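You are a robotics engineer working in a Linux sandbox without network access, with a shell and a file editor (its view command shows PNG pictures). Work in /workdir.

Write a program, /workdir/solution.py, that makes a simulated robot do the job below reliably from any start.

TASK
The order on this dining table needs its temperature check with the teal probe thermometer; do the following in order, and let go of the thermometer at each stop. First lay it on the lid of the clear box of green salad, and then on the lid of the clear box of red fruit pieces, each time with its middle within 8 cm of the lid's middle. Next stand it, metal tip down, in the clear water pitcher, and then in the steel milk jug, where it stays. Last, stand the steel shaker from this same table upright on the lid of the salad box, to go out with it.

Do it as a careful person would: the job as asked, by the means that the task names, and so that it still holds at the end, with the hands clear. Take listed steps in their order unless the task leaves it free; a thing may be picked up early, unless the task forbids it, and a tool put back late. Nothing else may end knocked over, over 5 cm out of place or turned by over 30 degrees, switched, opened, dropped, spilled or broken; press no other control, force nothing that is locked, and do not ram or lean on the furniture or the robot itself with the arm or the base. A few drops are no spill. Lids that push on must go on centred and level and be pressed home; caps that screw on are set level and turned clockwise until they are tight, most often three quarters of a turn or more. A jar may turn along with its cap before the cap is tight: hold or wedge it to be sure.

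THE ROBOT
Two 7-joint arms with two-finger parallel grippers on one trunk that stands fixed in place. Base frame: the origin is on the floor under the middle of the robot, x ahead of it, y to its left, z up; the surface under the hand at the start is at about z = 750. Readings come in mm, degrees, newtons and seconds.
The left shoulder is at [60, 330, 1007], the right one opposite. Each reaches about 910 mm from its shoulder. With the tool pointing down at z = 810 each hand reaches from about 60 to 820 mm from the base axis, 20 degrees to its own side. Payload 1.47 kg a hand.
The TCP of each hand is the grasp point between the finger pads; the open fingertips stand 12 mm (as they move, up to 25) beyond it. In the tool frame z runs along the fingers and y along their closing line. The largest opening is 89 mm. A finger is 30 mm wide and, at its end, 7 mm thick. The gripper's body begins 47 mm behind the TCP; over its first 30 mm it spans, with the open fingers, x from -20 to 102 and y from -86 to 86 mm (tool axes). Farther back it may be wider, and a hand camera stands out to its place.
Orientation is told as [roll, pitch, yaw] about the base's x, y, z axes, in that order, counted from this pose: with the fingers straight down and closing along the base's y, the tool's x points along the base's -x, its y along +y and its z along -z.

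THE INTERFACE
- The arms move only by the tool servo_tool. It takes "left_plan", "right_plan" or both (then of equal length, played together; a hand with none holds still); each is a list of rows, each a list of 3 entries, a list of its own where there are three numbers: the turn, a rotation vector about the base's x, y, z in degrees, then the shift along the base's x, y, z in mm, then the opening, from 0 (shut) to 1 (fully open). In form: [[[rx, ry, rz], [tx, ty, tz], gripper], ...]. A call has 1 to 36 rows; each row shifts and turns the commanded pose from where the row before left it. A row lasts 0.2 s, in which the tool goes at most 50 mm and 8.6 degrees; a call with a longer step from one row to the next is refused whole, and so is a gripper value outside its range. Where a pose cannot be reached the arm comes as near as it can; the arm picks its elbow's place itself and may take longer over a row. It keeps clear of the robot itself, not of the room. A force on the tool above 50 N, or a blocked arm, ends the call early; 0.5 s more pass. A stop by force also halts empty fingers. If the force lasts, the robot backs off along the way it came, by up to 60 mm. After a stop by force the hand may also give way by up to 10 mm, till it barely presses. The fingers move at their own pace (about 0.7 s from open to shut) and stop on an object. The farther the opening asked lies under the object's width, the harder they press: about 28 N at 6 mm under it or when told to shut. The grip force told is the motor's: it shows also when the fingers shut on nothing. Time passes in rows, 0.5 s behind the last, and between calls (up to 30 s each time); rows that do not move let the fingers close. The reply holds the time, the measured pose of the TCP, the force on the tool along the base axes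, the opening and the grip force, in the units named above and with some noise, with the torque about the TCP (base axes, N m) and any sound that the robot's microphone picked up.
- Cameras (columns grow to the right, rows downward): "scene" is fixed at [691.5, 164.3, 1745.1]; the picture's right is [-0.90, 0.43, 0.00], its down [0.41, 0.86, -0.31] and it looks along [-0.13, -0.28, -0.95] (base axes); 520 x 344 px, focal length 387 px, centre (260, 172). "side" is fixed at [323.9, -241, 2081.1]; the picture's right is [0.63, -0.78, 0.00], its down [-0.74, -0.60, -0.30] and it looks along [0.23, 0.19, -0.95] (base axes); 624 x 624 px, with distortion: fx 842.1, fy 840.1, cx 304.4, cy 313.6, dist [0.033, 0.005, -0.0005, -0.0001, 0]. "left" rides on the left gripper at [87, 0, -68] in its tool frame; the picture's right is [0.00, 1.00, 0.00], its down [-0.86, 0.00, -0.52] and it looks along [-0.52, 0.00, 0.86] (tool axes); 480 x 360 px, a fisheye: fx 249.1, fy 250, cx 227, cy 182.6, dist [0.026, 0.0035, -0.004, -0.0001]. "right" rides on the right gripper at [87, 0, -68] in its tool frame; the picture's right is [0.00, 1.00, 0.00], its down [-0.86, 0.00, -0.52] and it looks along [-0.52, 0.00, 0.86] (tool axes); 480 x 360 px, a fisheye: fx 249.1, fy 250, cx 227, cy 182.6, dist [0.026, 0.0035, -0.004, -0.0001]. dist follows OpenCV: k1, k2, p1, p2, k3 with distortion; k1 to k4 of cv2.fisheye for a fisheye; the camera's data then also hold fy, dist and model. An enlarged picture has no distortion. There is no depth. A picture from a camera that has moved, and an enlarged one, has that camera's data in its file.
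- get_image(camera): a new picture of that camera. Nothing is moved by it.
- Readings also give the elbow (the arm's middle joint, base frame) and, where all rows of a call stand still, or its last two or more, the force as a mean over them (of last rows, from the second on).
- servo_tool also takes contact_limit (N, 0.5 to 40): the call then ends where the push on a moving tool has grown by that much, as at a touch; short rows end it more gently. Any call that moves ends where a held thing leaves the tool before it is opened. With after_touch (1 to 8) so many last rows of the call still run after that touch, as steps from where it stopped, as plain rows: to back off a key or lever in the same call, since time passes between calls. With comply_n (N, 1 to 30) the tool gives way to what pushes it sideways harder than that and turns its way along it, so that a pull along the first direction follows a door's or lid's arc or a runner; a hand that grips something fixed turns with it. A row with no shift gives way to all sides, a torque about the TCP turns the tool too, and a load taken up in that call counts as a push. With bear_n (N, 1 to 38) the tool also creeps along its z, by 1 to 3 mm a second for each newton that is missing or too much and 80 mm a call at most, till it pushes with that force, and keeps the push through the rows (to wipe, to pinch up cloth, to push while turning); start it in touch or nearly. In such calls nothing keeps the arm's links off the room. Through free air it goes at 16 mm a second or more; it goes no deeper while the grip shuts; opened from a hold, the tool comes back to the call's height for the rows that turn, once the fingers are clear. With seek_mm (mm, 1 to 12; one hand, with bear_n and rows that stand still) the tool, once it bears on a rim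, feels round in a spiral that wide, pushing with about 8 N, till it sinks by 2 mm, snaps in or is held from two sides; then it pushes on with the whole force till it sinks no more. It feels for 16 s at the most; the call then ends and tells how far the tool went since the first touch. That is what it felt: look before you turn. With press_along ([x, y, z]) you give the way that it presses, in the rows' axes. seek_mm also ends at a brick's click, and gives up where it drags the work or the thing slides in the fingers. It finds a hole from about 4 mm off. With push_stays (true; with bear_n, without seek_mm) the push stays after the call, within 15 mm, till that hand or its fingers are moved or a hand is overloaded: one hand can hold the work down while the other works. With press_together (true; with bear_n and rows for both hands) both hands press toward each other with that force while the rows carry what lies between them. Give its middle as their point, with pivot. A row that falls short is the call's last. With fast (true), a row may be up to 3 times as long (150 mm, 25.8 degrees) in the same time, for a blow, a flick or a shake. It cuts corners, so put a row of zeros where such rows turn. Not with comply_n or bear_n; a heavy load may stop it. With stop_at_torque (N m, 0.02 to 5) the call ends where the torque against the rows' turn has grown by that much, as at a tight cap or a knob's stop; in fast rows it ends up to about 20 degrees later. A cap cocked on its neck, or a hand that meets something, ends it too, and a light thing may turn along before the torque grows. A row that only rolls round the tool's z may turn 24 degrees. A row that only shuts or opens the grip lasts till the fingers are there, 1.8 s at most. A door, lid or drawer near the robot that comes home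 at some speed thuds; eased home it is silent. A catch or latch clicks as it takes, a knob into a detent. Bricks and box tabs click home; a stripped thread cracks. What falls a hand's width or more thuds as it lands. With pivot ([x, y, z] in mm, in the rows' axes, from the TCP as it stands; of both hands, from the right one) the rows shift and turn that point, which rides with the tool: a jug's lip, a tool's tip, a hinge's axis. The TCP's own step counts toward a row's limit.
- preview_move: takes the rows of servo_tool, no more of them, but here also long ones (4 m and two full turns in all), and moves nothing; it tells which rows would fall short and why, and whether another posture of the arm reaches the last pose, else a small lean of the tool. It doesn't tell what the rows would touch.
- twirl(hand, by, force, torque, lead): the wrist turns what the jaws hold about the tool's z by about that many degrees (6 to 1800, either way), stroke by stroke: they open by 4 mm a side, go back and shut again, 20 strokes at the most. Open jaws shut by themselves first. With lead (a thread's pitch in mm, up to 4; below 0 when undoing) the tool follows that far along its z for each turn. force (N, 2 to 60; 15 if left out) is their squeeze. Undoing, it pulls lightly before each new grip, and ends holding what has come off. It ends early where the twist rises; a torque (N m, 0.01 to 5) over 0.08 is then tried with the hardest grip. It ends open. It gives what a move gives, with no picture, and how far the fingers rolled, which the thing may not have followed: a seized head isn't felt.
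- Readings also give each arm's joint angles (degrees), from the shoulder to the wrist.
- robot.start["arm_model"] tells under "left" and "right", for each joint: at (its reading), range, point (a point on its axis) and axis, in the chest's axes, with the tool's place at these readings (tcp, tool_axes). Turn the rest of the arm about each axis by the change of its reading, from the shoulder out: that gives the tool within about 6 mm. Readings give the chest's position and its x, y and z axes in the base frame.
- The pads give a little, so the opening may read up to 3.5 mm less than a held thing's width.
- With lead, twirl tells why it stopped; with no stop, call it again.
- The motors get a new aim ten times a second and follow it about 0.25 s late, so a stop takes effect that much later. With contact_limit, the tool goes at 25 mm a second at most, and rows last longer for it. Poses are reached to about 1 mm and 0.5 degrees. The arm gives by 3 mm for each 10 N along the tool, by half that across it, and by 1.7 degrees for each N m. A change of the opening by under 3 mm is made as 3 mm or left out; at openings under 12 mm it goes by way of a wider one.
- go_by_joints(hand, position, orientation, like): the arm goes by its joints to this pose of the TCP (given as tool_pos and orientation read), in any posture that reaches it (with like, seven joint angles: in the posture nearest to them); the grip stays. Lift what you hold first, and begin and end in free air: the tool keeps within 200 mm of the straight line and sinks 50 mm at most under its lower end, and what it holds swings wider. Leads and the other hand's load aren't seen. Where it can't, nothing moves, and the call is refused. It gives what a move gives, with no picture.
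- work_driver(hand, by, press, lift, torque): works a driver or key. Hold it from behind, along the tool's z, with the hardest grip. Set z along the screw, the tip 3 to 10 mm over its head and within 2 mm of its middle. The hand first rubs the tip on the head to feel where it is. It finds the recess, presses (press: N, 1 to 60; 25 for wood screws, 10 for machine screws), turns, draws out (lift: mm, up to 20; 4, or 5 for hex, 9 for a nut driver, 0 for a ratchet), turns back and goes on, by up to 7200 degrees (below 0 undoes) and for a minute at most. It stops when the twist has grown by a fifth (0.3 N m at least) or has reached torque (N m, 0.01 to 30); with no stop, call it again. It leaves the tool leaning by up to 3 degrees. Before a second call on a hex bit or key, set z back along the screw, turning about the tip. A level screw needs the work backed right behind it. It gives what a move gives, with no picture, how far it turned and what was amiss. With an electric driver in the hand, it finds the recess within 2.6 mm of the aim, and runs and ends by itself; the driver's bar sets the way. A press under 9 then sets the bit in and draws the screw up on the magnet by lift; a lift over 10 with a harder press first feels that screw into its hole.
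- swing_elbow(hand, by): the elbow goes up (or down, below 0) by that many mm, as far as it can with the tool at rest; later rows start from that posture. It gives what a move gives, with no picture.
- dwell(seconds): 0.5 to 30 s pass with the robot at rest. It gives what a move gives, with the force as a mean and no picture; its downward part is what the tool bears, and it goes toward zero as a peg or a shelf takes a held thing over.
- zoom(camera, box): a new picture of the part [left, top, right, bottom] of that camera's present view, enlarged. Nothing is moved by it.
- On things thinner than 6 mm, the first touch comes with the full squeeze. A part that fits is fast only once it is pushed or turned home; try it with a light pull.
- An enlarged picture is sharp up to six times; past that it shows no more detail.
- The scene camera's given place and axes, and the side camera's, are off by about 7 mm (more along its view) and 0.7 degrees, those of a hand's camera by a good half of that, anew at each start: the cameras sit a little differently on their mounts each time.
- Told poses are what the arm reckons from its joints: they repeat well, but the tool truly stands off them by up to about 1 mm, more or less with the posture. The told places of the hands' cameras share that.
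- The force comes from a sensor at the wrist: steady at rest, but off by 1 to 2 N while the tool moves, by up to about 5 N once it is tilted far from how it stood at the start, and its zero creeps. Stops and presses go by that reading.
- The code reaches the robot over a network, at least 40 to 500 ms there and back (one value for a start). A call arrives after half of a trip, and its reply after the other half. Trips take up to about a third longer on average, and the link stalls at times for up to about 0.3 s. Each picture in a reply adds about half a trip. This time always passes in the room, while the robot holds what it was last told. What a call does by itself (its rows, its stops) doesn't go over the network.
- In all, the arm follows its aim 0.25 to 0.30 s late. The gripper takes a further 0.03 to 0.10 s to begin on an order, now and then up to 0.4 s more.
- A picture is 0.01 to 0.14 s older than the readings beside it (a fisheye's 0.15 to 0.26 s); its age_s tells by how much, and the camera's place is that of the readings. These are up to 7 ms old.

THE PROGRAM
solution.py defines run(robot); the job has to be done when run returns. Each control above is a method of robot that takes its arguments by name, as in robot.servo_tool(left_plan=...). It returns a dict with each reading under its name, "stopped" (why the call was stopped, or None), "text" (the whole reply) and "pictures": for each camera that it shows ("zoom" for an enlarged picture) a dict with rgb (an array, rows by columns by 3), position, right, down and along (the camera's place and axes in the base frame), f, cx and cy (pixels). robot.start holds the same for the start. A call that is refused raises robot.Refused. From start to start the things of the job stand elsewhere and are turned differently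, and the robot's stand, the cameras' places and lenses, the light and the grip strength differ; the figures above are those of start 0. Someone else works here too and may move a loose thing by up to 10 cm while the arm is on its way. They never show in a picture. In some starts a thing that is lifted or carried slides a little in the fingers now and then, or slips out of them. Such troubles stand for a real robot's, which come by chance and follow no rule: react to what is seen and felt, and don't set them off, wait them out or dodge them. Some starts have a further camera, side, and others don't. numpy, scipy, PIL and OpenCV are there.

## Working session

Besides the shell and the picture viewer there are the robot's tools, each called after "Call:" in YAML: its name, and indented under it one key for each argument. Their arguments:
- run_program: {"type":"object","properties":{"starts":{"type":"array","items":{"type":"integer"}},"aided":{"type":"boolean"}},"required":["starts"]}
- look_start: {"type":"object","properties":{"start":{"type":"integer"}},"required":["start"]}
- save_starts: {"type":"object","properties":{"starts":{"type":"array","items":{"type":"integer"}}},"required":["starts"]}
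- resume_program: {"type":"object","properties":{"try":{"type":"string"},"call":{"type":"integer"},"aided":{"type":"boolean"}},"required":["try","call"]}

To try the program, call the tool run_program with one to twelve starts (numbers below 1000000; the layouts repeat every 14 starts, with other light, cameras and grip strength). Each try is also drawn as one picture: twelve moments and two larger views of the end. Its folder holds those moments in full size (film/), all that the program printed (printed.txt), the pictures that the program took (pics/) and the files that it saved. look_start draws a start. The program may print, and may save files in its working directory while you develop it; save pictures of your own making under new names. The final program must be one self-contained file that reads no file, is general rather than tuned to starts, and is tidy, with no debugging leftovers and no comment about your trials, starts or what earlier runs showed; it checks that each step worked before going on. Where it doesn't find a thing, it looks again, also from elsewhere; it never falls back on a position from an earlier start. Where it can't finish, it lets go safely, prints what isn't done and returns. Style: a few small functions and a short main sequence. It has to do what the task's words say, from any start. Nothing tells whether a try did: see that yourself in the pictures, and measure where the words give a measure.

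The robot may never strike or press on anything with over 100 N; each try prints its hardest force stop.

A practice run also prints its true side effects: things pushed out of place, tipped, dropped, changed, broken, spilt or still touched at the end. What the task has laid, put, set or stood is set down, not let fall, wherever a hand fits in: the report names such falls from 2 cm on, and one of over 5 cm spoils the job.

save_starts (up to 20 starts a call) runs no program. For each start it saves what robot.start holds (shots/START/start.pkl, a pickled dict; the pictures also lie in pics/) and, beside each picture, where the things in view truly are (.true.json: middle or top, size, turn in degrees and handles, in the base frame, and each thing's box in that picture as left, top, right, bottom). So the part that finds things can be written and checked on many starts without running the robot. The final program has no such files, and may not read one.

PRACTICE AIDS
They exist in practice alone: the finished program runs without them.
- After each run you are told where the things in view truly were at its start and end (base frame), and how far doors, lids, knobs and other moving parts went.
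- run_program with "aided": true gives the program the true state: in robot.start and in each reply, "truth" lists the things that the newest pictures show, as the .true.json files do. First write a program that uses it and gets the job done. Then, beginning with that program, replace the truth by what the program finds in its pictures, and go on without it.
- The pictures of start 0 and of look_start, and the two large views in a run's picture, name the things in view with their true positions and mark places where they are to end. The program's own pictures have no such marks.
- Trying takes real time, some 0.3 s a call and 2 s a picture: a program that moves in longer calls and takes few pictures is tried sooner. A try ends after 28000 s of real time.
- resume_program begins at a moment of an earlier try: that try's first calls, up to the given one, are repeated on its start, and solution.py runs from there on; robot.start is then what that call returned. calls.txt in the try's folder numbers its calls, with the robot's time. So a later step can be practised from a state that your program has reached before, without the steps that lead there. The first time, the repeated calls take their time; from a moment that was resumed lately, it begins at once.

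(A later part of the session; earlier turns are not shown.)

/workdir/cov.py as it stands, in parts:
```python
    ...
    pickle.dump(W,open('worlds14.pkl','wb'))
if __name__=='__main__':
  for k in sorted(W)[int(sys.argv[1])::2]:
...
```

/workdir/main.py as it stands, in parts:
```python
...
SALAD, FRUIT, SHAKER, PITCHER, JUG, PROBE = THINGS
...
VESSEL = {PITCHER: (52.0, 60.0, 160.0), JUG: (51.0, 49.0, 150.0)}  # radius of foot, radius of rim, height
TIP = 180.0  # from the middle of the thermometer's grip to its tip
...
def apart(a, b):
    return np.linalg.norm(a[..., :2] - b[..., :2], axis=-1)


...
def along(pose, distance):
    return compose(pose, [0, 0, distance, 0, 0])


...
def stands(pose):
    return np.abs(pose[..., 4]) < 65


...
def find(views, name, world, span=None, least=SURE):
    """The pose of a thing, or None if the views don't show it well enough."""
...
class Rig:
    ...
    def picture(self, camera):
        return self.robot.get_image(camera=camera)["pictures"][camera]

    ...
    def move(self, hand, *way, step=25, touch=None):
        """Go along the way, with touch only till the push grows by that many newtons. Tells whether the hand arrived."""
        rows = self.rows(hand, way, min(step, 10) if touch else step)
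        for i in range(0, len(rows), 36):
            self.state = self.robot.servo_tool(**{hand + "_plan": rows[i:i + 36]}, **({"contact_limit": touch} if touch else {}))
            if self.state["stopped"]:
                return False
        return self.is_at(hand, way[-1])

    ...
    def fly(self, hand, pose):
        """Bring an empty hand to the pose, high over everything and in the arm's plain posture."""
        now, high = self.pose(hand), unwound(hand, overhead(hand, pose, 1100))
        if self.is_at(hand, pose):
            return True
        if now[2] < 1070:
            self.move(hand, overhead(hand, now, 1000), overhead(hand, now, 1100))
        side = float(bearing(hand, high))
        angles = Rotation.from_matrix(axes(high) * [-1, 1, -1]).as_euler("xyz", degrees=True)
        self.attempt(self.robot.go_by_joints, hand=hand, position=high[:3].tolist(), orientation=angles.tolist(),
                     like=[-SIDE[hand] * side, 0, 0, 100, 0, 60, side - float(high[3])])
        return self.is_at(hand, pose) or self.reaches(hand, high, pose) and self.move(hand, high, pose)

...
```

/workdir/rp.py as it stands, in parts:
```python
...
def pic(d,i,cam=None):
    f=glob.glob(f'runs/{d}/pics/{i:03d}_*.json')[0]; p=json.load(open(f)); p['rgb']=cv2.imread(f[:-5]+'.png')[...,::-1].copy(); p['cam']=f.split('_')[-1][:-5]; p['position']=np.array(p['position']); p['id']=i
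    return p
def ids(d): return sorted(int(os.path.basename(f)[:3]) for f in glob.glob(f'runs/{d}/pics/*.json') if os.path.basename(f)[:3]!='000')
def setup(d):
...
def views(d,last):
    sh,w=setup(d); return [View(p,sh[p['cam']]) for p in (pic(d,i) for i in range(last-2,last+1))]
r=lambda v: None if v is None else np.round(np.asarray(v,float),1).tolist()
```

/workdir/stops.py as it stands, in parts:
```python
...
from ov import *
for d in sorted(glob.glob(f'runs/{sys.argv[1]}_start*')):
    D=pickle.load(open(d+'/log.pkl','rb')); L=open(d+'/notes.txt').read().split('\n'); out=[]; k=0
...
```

```bash
cd /workdir; cat rp.py; for s in 146 147 148 149 150 151 152 153 154 155 156 157; do echo $s $(cat runs/040_start$s/printed.txt | wc -c) $(ls runs/040_start$s/pics/*_scene.png | wc -l); done; ls runs/040_start147/pics/*.png | xargs -n1 basename | tr '\n' ' '
```

```text
import json,glob,os
from ov import *
def pic(d,i,cam=None):
    f=glob.glob(f'runs/{d}/pics/{i:03d}_*.json')[0]; p=json.load(open(f)); p['rgb']=cv2.imread(f[:-5]+'.png')[...,::-1].copy(); p['cam']=f.split('_')[-1][:-5]; p['position']=np.array(p['position']); p['id']=i
    return p
def ids(d): return sorted(int(os.path.basename(f)[:3]) for f in glob.glob(f'runs/{d}/pics/*.json') if os.path.basename(f)[:3]!='000')
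def setup(d):
    c=f'/tmp/setup_{d}.pkl'
    if os.path.exists(c): return pickle.load(open(c,'rb'))
    I=ids(d); P=[pic(d,i) for i in I[:7]]
    sh={h:hand_camera_shift([p for p in P if p['cam']==h]) for h in SIDE}
    V=[View(p,sh[p['cam']]) for p in P[:6]]; w={}
    for n in THINGS: w[n]=find(V,n,w)
    sh['scene']=scene_camera_shift(P[6],w)
    pickle.dump((sh,w),open(c,'wb')); return sh,w
def views(d,last):
    sh,w=setup(d); return [View(p,sh[p['cam']]) for p in (pic(d,i) for i in range(last-2,last+1))]
r=lambda v: None if v is None else np.round(np.asarray(v,float),1).tolist()
146 0 21
147 0 19
148 0 21
149 0 19
150 0 19
151 0 21
152 0 19
153 0 20
154 0 19
155 0 19
156 0 19
157 0 19
000_left.png 000_right.png 000_scene.png 000_side.png 006_left.png 007_right.png 011_left.png 012_right.png 016_left.png 017_right.png 018_scene.png 027_left.png 028_right.png 029_scene.png 032_left.png 038_left.png 039_right.png 040_scene.png 047_left.png 048_right.png 049_scene.png 059_left.png 060_right.png 061_scene.png 064_left.png 070_left.png 071_right.png 072_scene.png 078_left.png 079_right.png 080_scene.png 091_left.png 092_right.png 093_scene.png 096_right.png 102_left.png 103_right.png 104_scene.png 110_left.png 111_right.png 112_scene.png 122_left.png 123_right.png 124_scene.png 126_left.png 132_left.png 133_right.png 134_scene.png 140_left.png 141_right.png 142_scene.png 152_left.png 153_right.png 154_scene.png 156_right.png 161_left.png 162_right.png 163_scene.png 168_left.png 169_right.png 170_scene.png 173_left.png 174_right.png 175_scene.png 176_left.png 177_right.png 178_scene.png 
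```

```bash
cd /workdir && nproc && cat > verify.py <<'EOF'
import sys,glob,os
os.environ['OMP_NUM_THREADS']='1'
from rp import *
from multiprocessing import Pool
def one(d):
    calls=[l.split()[3] for l in open(f'runs/{d}/calls.txt') if l[0].isdigit()]
    I=ids(d); k=0; out=[]; ims=[]
    sh,w=setup(d)
    for j,c in enumerate(calls):
        if c!='get_image': continue
        i=I[k]; k+=1
        if calls[j-2:j+1]==['get_image']*3 and calls[j-6:j-2]==['servo_tool']*4 and (calls[j-7]!='go_by_joints'):
            V=views(d,i); at=find(V,PROBE,w); s=f'{i}:none'
            if at is not None:
                if stands(at):
                    v=min(VESSEL,key=lambda v:apart(along(at,TIP),w[v])); s=f'{i}:{v[:5]} tip off {apart(along(at,TIP),w[v]):.0f} z {along(at,TIP)[2]:.0f}'
                else:
                    b=min((SALAD,FRUIT),key=lambda v:apart(along(at,62.5),w[v])); s=f'{i}:{b[:5]} off {apart(along(at,62.5),w[b]):.0f} z {at[2]:.0f}'
            out.append(s); im=cv2.resize(cv2.imread(f'runs/{d}/pics/{i:03d}_scene.png'),(320,212),interpolation=cv2.INTER_AREA); cv2.putText(im,f'{d[-3:]} {i}',(3,14),0,0.5,(0,255,255),1); ims.append(im)
    print(d,' | '.join(out),flush=True)
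    ims=(ims+[ims[0]*0]*6)[:6]
    return np.hstack(ims)
if __name__=='__main__':
    D=[p.split('/')[1] for p in sorted(glob.glob(f'runs/{sys.argv[1]}_start*'))]
    with Pool(os.cpu_count()) as P: R=P.map(one,D,1)
    cv2.imwrite('/tmp/ver_a.png',np.vstack(R[:6]))
    if len(R)>6: cv2.imwrite('/tmp/ver_b.png',np.vstack(R[6:]))
EOF
timeout 570 python verify.py 040
```

```text
2
040_start147 49:salad off 41 z 820 | 80:fruit off 42 z 820 | 112:water tip off 46 z 755 | 142:milk  tip off 46 z 755 | 170:milk  tip off 96 z 813
040_start146 50:salad off 43 z 820 | 76:fruit off 42 z 820 | 99:fruit off 35 z 820 | 128:water tip off 44 z 755 | 156:milk  tip off 46 z 755 | 183:milk  tip off 48 z 755
040_start148 68:salad off 42 z 820 | 99:fruit off 42 z 820 | 130:water tip off 47 z 755 | 160:milk  tip off 47 z 755 | 188:milk  tip off 48 z 755
040_start149 51:salad off 42 z 820 | 84:fruit off 43 z 820 | 116:water tip off 45 z 755 | 146:milk  tip off 47 z 755 | 174:milk  tip off 43 z 755
040_start150 50:salad off 40 z 820 | 83:fruit off 43 z 820 | 114:water tip off 45 z 755 | 143:milk  tip off 49 z 755 | 170:milk  tip off 47 z 755
040_start151 51:salad off 42 z 820 | 77:fruit off 43 z 820 | 108:water tip off 45 z 755 | 137:milk  tip off 48 z 755 | 183:milk  tip off 43 z 755
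040_start152 49:salad off 41 z 820 | 80:fruit off 42 z 820 | 112:water tip off 46 z 755 | 142:milk  tip off 47 z 755 | 169:milk  tip off 52 z 755
040_start153 50:salad off 42 z 820 | 81:fruit off 42 z 820 | 113:water tip off 45 z 755 | 147:milk  tip off 49 z 755 | 174:milk  tip off 55 z 755
040_start154 49:salad off 41 z 820 | 82:fruit off 42 z 820 | 113:water tip off 42 z 755 | 142:milk  tip off 46 z 755 | 171:milk  tip off 51 z 755
040_start155 50:salad off 43 z 820 | 76:fruit off 43 z 820 | 109:water tip off 46 z 755 | 138:milk  tip off 43 z 755 | 167:none
040_start156 52:salad off 42 z 820 | 85:fruit off 43 z 820 | 117:water tip off 45 z 755 | 147:milk  tip off 45 z 755 | 175:milk  tip off 45 z 755
040_start157 50:salad off 41 z 820 | 76:fruit off 43 z 820 | 108:water tip off 47 z 755 | 138:milk  tip off 48 z 755 | 165:milk  tip off 55 z 755
```

View /tmp/ver_a.png

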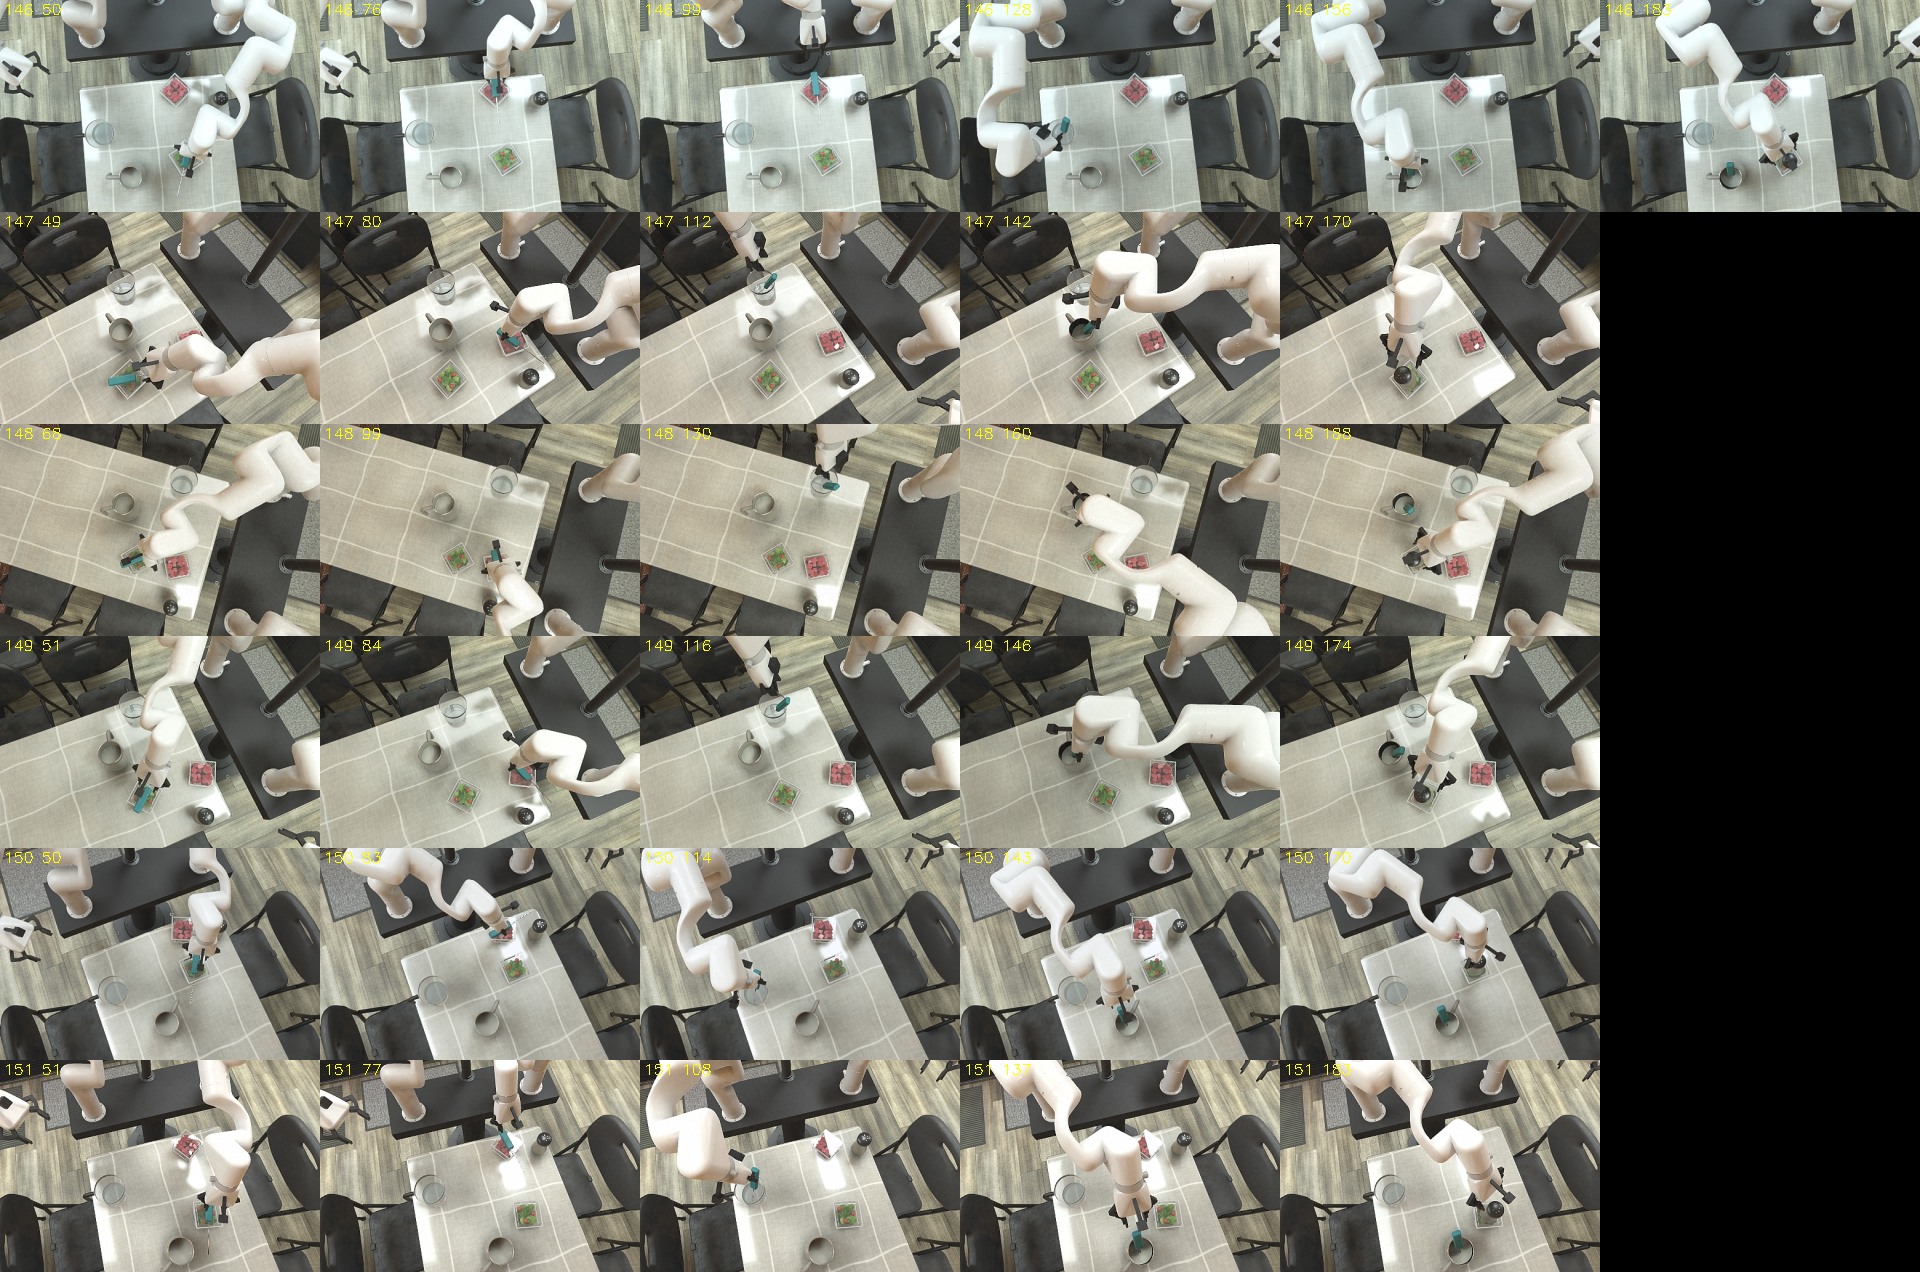

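View /tmp/ver_b.png

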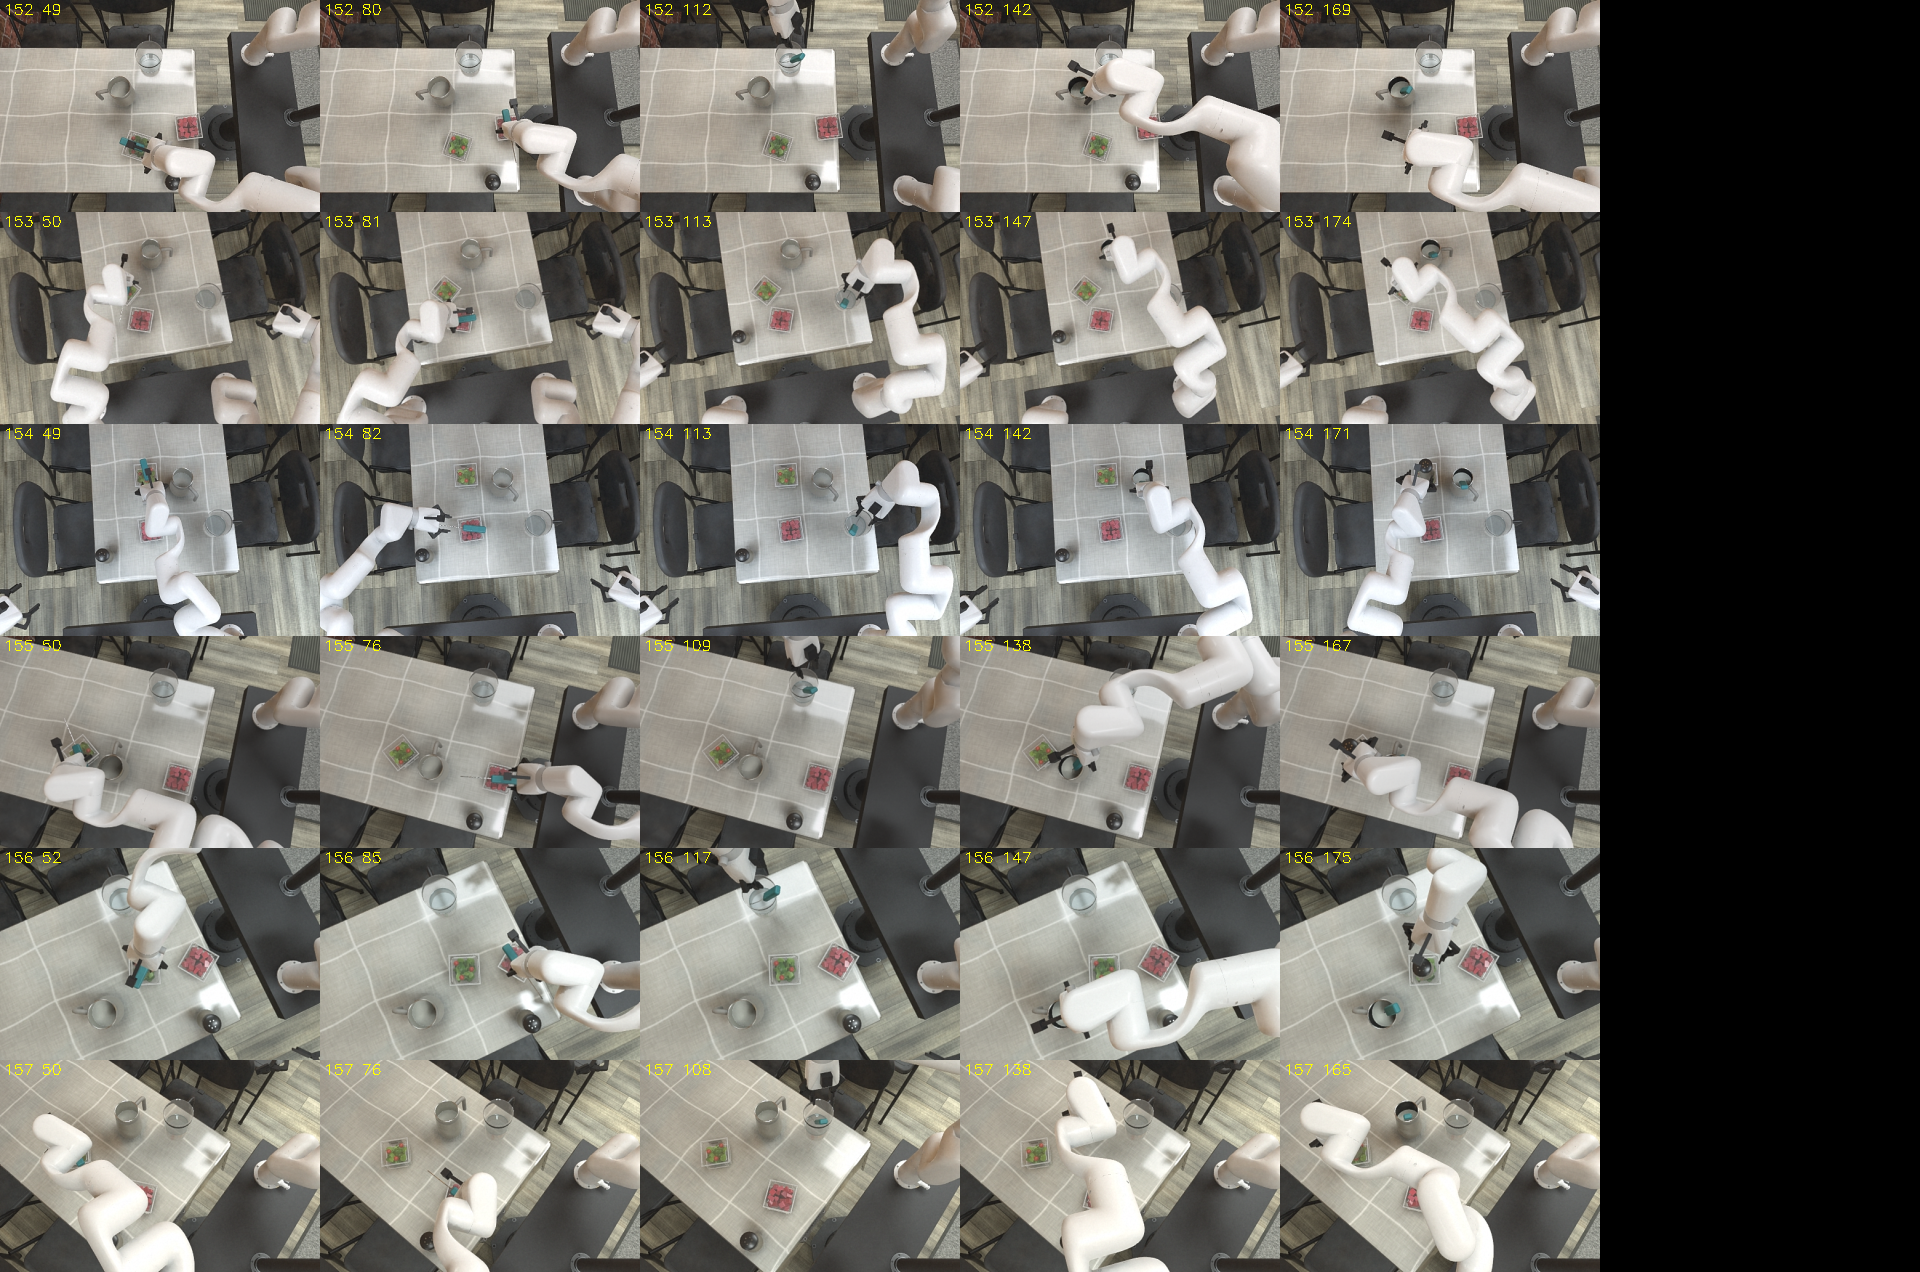

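```bash
cd /workdir && python - <<'EOF'
import glob,cv2,numpy as np
rows=[]
for d,a,b in (('146',80,118),('148',20,62),('151',138,178)):
    fs=[f for f in sorted(glob.glob(f'runs/040_start{d}/pics/*.png')) if a<=int(f.split('/')[-1][:3])<=b and 'scene' not in f]
    ims=[]
    for f in fs[:12]:
        im=cv2.resize(cv2.imread(f),(320,240),interpolation=cv2.INTER_AREA); cv2.putText(im,d+' '+f.split('/')[-1][:-4],(3,14),0,0.5,(0,255,255),1); ims.append(im)
    ims=(ims+[ims[0]*0]*12)[:12]; rows+=[np.hstack(ims[:6]),np.hstack(ims[6:])]
cv2.imwrite('/tmp/x.png',np.vstack(rows))
for d in ('146','148','151','153','149','156'):
    print(d,''.join({'servo_tool':'s','get_image':'I','go_by_joints':'j','preview_move':'p','dwell':'D','swing_elbow':'E'}[l.split()[3]] for l in open(f'runs/040_start{d}/calls.txt') if l[0].isdigit()))
EOF
```

```text
146 sssjjIIjjIIjjIIIjpspssIIIsIsspsIIIssssIIIpssIIIsIsspsIIIssssIIIsjjpspssIIIsIssssIIIsjpspssIIIsIsspsIIIssssIIIsjpspssIIIsIsspsIIIssssIIIsjpspssIIIsIsspsIIIssssIIIsjIIIIII
148 ssjjIIjjIIjjIIIjpspssIIIsssIIIsjpspssIIIsIsspsIIIssssIIIsjjpspssIIIsIsspsIIIssssIIIsjjpspssIIIsIsspsIIIssssIIIsjjpspssIIIsIsspsIIIssssIIIsjjpspssIIIsIsspsIIIssssIIIsjIIIIII
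151 sssjsjIIjjIIjjIIIjpspssIIIsIsspsIIIssssIIIpssIIIsIsspsIIIssssIIIsjjpspssIIIsIsspsIIIssssIIIsjpspssIIIsIsspsIIIssssIIIsjjpspssIIIsssIIIsjjpspssIIIsIsspsIIIssssIIIsjIIIIII
153 sssjjIIjjIIjjIIIjpspssIIIsIsspsIIIssssIIIsjpspssIIIsIsspsIIIssssIIIsjjpspssIIIsIsspsIIIssssIIIsjpspssIIIsIsspsIIIpsIIIssssIIIsjpspssIIIsIsspsIIIssssIIIsjIIIIII
149 sssjsjIIjjIIjjIIIjpspssIIIsIsspsIIIssssIIIsjjpspssIIIsIsspsIIIssssIIIsjjpspssIIIsIsspsIIIssssIIIsjjpspssIIIsIsspsIIIssssIIIsjjpspssIIIsIsspsIIIssssIIIsjIIIIII
156 sssjsjIIjjIIjjIIIjpspssIIIsIsspsIIIssssIIIsjjpspssIIIsIsspsIIIssssIIIsjjpspssIIIsIsspsIIIssssIIIsjjpspssIIIsIsspsIIIssssIIIsjjpspssIIIsIsspsIIIssssIIIsjIIIIII
```

View /tmp/x.png

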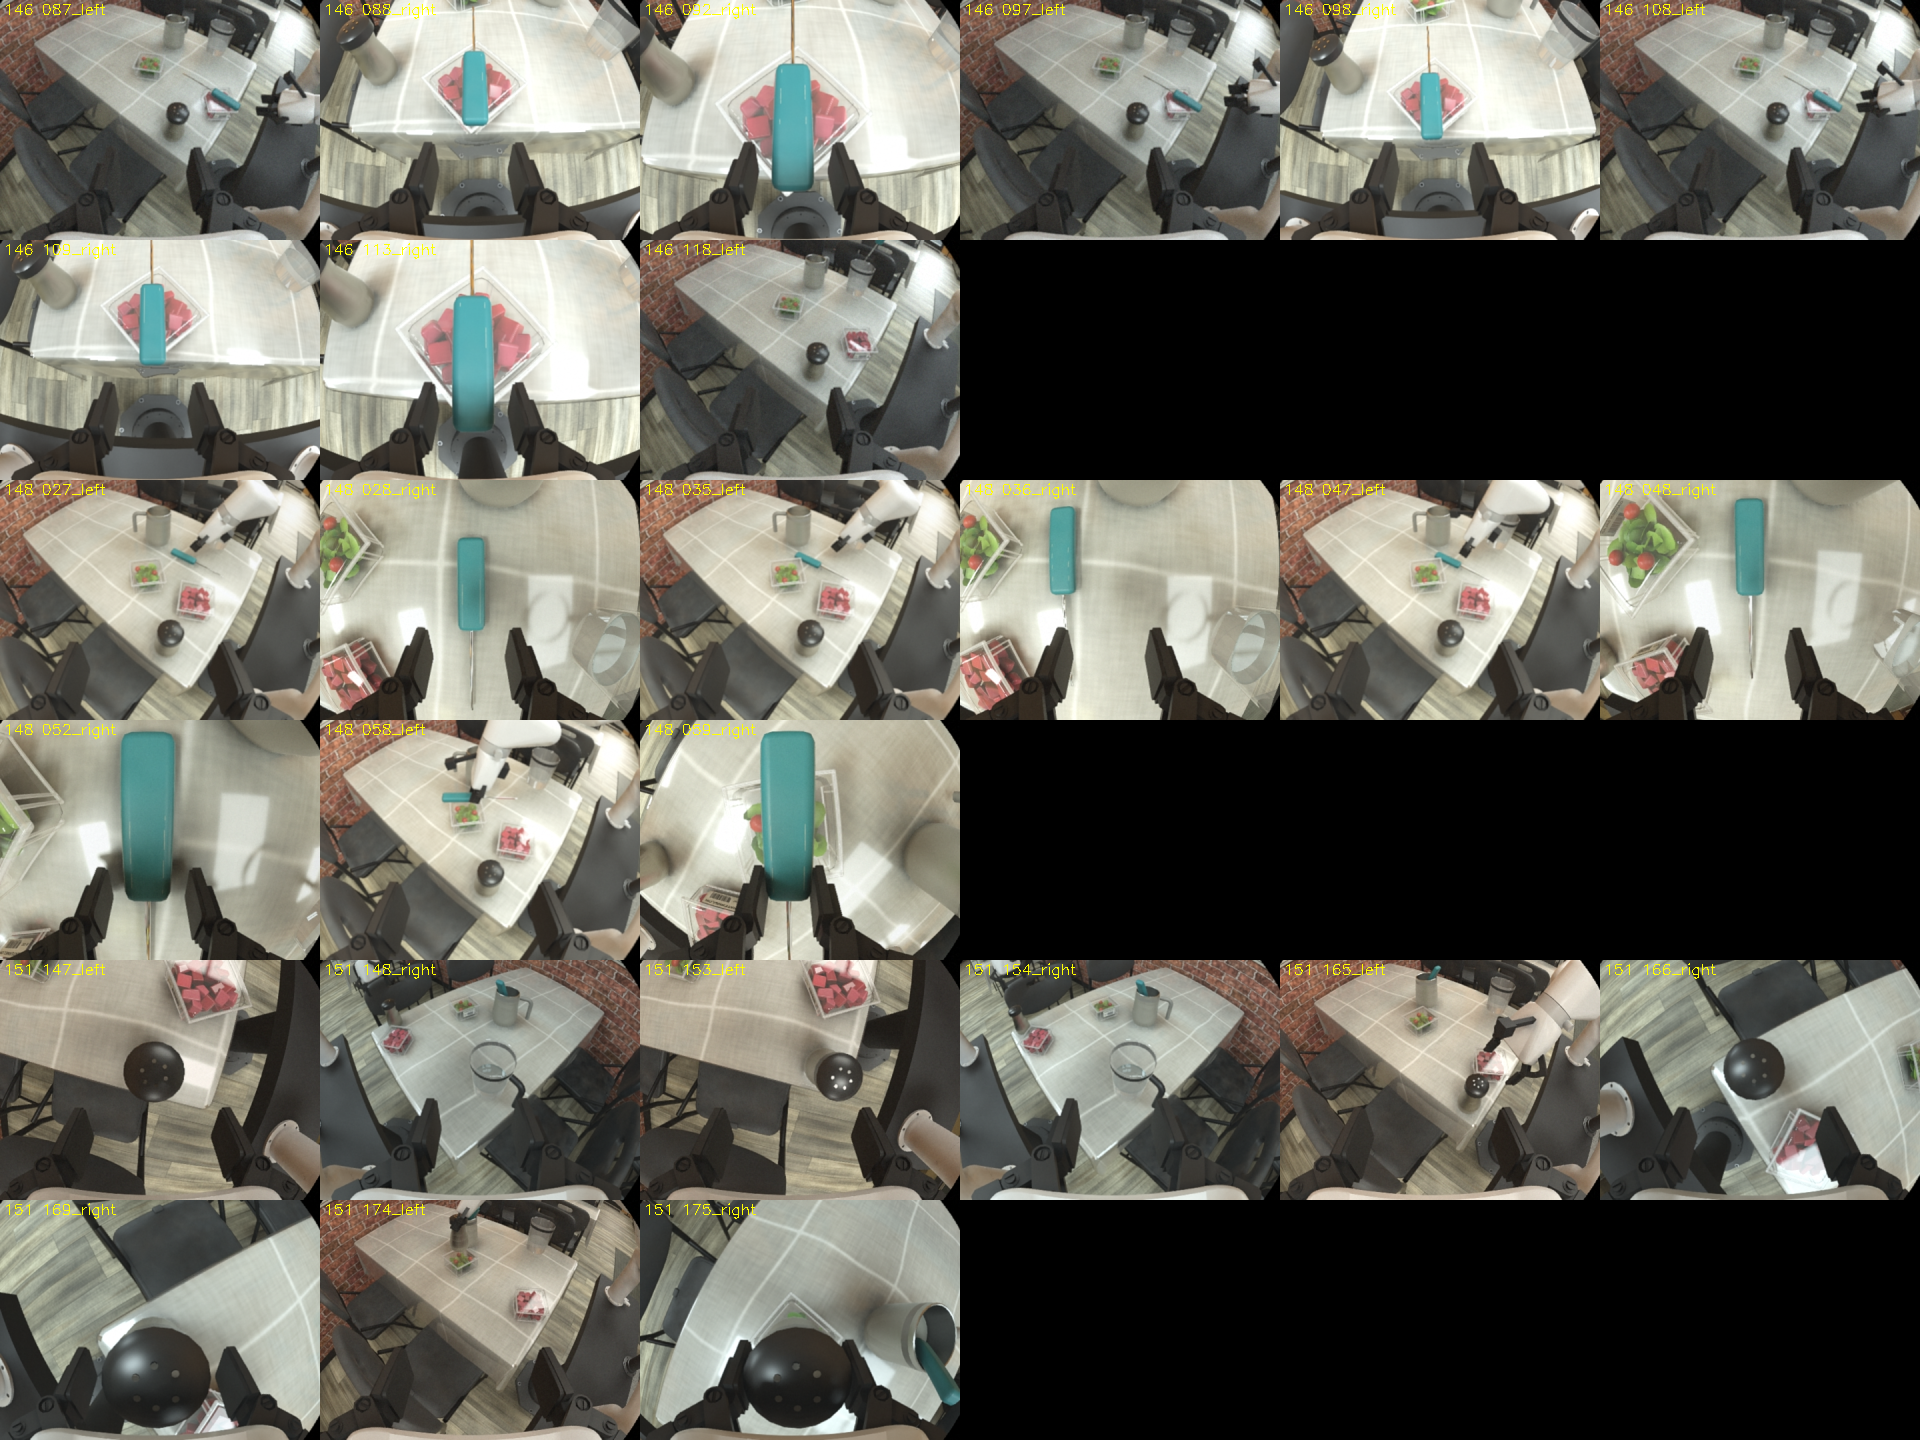

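```bash
cd /workdir && ls runs/040_start148 runs/040_start148/film; sed -n 20,32p runs/040_start148/calls.txt; sed -n 124,136p runs/040_start151/calls.txt; grep -h -B1 -A2 -E "short by" runs/0{14,28,35,38}_start*/notes.txt | grep -v "left the tool" | grep -B1 -A2 "short by" | cut -c1-230 | head -50; python - <<'EOF'
from rp import *
for d,n,a,b in (('040_start148',PROBE,29,37),('040_start151',SHAKER,149,155)):
    sh,w=setup(d); print(d,r(find(views(d,a),n,w)),r(find(views(d,b),n,w)))
    for i in (a-2,a-1,b-2,b-1): p=pic(d,i); print('  ',i,p['cam'],r(p['position']))
EOF
```

```text
runs/040_start148:
calls.txt
film
film.png
pics
printed.txt
solution.py

runs/040_start148/film:
00_0s.png
01_44s.png
02_76s.png
03_108s.png
04_131s.png
05_167s.png
06_209s.png
07_252s.png
08_297s.png
09_343s.png
10_385s.png
11_414s.png
20 54.8 s servo_tool
21 61.0 s servo_tool
22 61.4 s get_image
23 61.8 s get_image
24 62.2 s get_image
25 75.8 s servo_tool
26 76.8 s servo_tool
27 81.2 s servo_tool
28 81.5 s get_image
29 81.9 s get_image
30 82.3 s get_image
31 96.5 s servo_tool
32 98.0 s go_by_joints
124 268.8 s servo_tool
125 271.6 s servo_tool
126 271.6 s get_image
127 271.7 s get_image
128 271.8 s get_image
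129 276.6 s servo_tool
130 277.4 s servo_tool
131 281.5 s servo_tool
132 281.6 s get_image
133 281.7 s get_image
134 281.8 s get_image
135 286.1 s servo_tool
136 288.0 s go_by_joints
    true slide [-3.0, -0.2, 3.3, 1.3, -5.9]
    move right short by [0.1, -0.4, -6.3, 0.1, -0.1] stopped in row 19 (right hand): the force on the tool changed by as much as was asked; the commanded pose now  31.9 t 186.1
  lower True off [-1.9, 1.5, 14.9, 0.0, 0.3] (43.5s)
    find thermometer [34, 35, 36] [503.7, -178.4, 912.1, 330.2, 29.2] ev [0.33, 1.41, 1.03] err [1.4, -1.0, 0.8, 0.6, -0.5] (4.4s)
--
    find thermometer [7, 8, 9] [471.3, -37.6, 760.0, 195.4, 90.0] ev [1.24, 1.72, 1.22] err [1.0, -0.3, 0.0, -0.1, 0.0] (4.7s)
    move right short by [0.1, -0.7, -3.4, -0.0, 0.1] stopped in row 10 (right hand): the force on the tool changed by as much as was asked; the commanded pose now  54.1 t 71.3
  pick False width 54.1 (76.4s)
    find thermometer [10, 11, 12] [545.7, -51.5, 760.0, 194.6, 90.0] ev [1.18, 1.4, 1.28] err [0.2, -0.3, 0.0, -0.1, 0.0] (13.6s)
--
    find thermometer [7, 8, 9] [390.8, -64.6, 760.0, 283.6, 90.0] ev [1.57, 1.48, 0.57] err [1.8, -0.3, 0.0, -0.3, 0.0] (4.9s)
    move left short by [-0.3, -1.5, -14.6, -0.2, -0.1] stopped in row 9 (left hand): the force on the tool changed by as much as was asked; the commanded pose now li 54.0 t 59.6
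  pick False width 54.0 (65.3s)
    find thermometer [10, 11, 12] [363.2, -124.8, 760.0, 283.4, 90.0] ev [1.49, 1.31, 0.35] err [0.9, -0.6, 0.0, -0.2, 0.0] (5.3s)
--
    find thermometer [7, 8, 9] [419.0, -75.0, 760.0, 0.7, 90.0] ev [1.67, 1.45, 0.34] err [0.5, 1.9, 0.0, -0.2, 0.0] (13.9s)
    move left short by [5.2, 0.5, -14.9, 0.1, -0.1] stopped in row 11 (left hand): the force on the tool changed by as much as was asked; the commanded pose now l 54.0 t 61.7
  pick False width 54.0 (75.1s)
    find thermometer [10, 11, 12] [452.5, -113.2, 760.0, 0.1, 90.0] ev [1.34, 1.27, 0.26] err [0.0, 1.8, 0.0, 0.1, 0.0] (4.9s)
--
    true slide [-3.4, -0.4, 2.5, -2.5, -5.3]
    move right short by [-0.5, 1.1, -2.5, 0.0, -0.4] stopped in row 19 (right hand): the force on the tool changed by as much as was asked; the commanded pose now  32.0 t 269.7
  lower True off [-1.1, -1.1, 11.0, 0.2, 0.1] (42.6s)
    find thermometer [50, 51, 52] [793.2, -92.6, 913.6, -5.2, 28.2] ev [0.18, 1.01, 0.67] err [0.6, -1.5, -0.5, -1.6, 0.1] (4.3s)
--
  carry [814.5, 48.7, 919.0, 340.0, 0.0] width 62.7 (20.0s)
    move left short by [-0.7, 0.1, -4.6, 0.0, 0.1] stopped in row 6 (left hand): the force on the tool changed by as much as was asked; the commanded pose now li 62.7 t 300.9
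  lower True off [0.4, 0.0, 13.6, 0.0, 0.0] (17.5s)
    find shaker [54, 55, 56] [815.8, 55.1, 919.0, 0.0, 0.0] ev [1.81, 0.17, 0.5] err [1.8, 0.1, 0.0, 0.0, 0.0] (0.5s)
--
    true slide [3.0, -0.5, 8.7, 0.1, -5.2]
    move left short by [-0.2, 0.7, -1.8, -0.4, -0.0] stopped in row 6 (left hand): the force on the tool changed by as much as was asked; the commanded pose now li 31.9 t 75.5
  lower True off [0.5, 0.1, 10.9, -0.1, 0.0] (14.5s)
    find thermometer [14, 15, 16] [705.2, 71.8, 820.0, 162.2, 90.0] ev [1.54, 0.19, 0.22] err [0.8, 0.3, 0.0, 0.4, 0.0] (18.9s)
--
    find thermometer [7, 8, 9] [356.7, -211.1, 760.0, 68.5, 90.0] ev [1.65, 0.91, 0.0] err [1.8, -1.0, 0.0, 0.2, 0.0] (8.8s)
    move left short by [-1.3, -1.7, -9.8, -0.1, 0.2] stopped in row 10 (left hand): the force on the tool changed by as much as was asked; the commanded pose now l 54.1 t 74.0
  pick False width 54.1 (76.4s)
    find thermometer [10, 11, 12] [372.5, -273.1, 765.2, 71.1, 99.5] ev [1.6, 1.07, 0.04] err [0.7, -1.7, 5.2, 2.0, 9.5] BAD (11.2s)
--
    true slide [-1.5, 0.8, 6.6, -0.0, 6.8]
    move left short by [0.5, 0.4, -4.3, -0.0, -0.0] stopped in row 6 (left hand): the force on the tool changed by as much as was asked; the commanded pose now li 31.9 t 128.0
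  lower True off [-0.2, 0.3, 13.2, 0.1, -0.1] (20.5s)
    find thermometer [21, 22, 23] [671.8, 71.9, 820.0, 341.0, 90.0] ev [1.5, 0.58, 0.26] err [0.9, 2.5, 0.0, -0.0, 0.0] (9.7s)
--
    true slide [-2.7, 0.1, 12.0, 0.2, -6.0]
    move left short by [0.1, -0.2, -7.0, 0.2, 0.4] stopped in row 6 (left hand): the force on the tool changed by as much as was asked; the commanded pose now li 32.0 t 188.0
  lower True off [-0.5, -1.0, 13.4, -0.2, 0.0] (16.8s)
    find thermometer [31, 32, 33] [449.9, 10.4, 820.0, 89.6, 90.0] ev [1.77, 0.75, 0.32] err [0.9, -0.1, 0.0, -0.4, 0.0] (14.5s)
040_start148 [554.4, -2.2, 760.0, 184.9, 90.0] [590.0, 57.4, 760.0, 185.9, 90.0]
   27 left [338.1, 465.9, 1227.8]
   28 right [553.2, -1.2, 961.8]
   35 left [338.2, 465.8, 1227.8]
   36 right [549.8, -3.5, 962.3]
040_start151 [441.2, 229.6, 859.0, 0.0, 0.0] [377.4, 238.2, 859.0, 0.0, 0.0]
   147 left [450.1, 205.4, 1038.7]
   148 right [338.4, -465.3, 1228.1]
   153 left [445.4, 217.6, 1074.5]
   154 right [338.4, -465.3, 1228.0]
```

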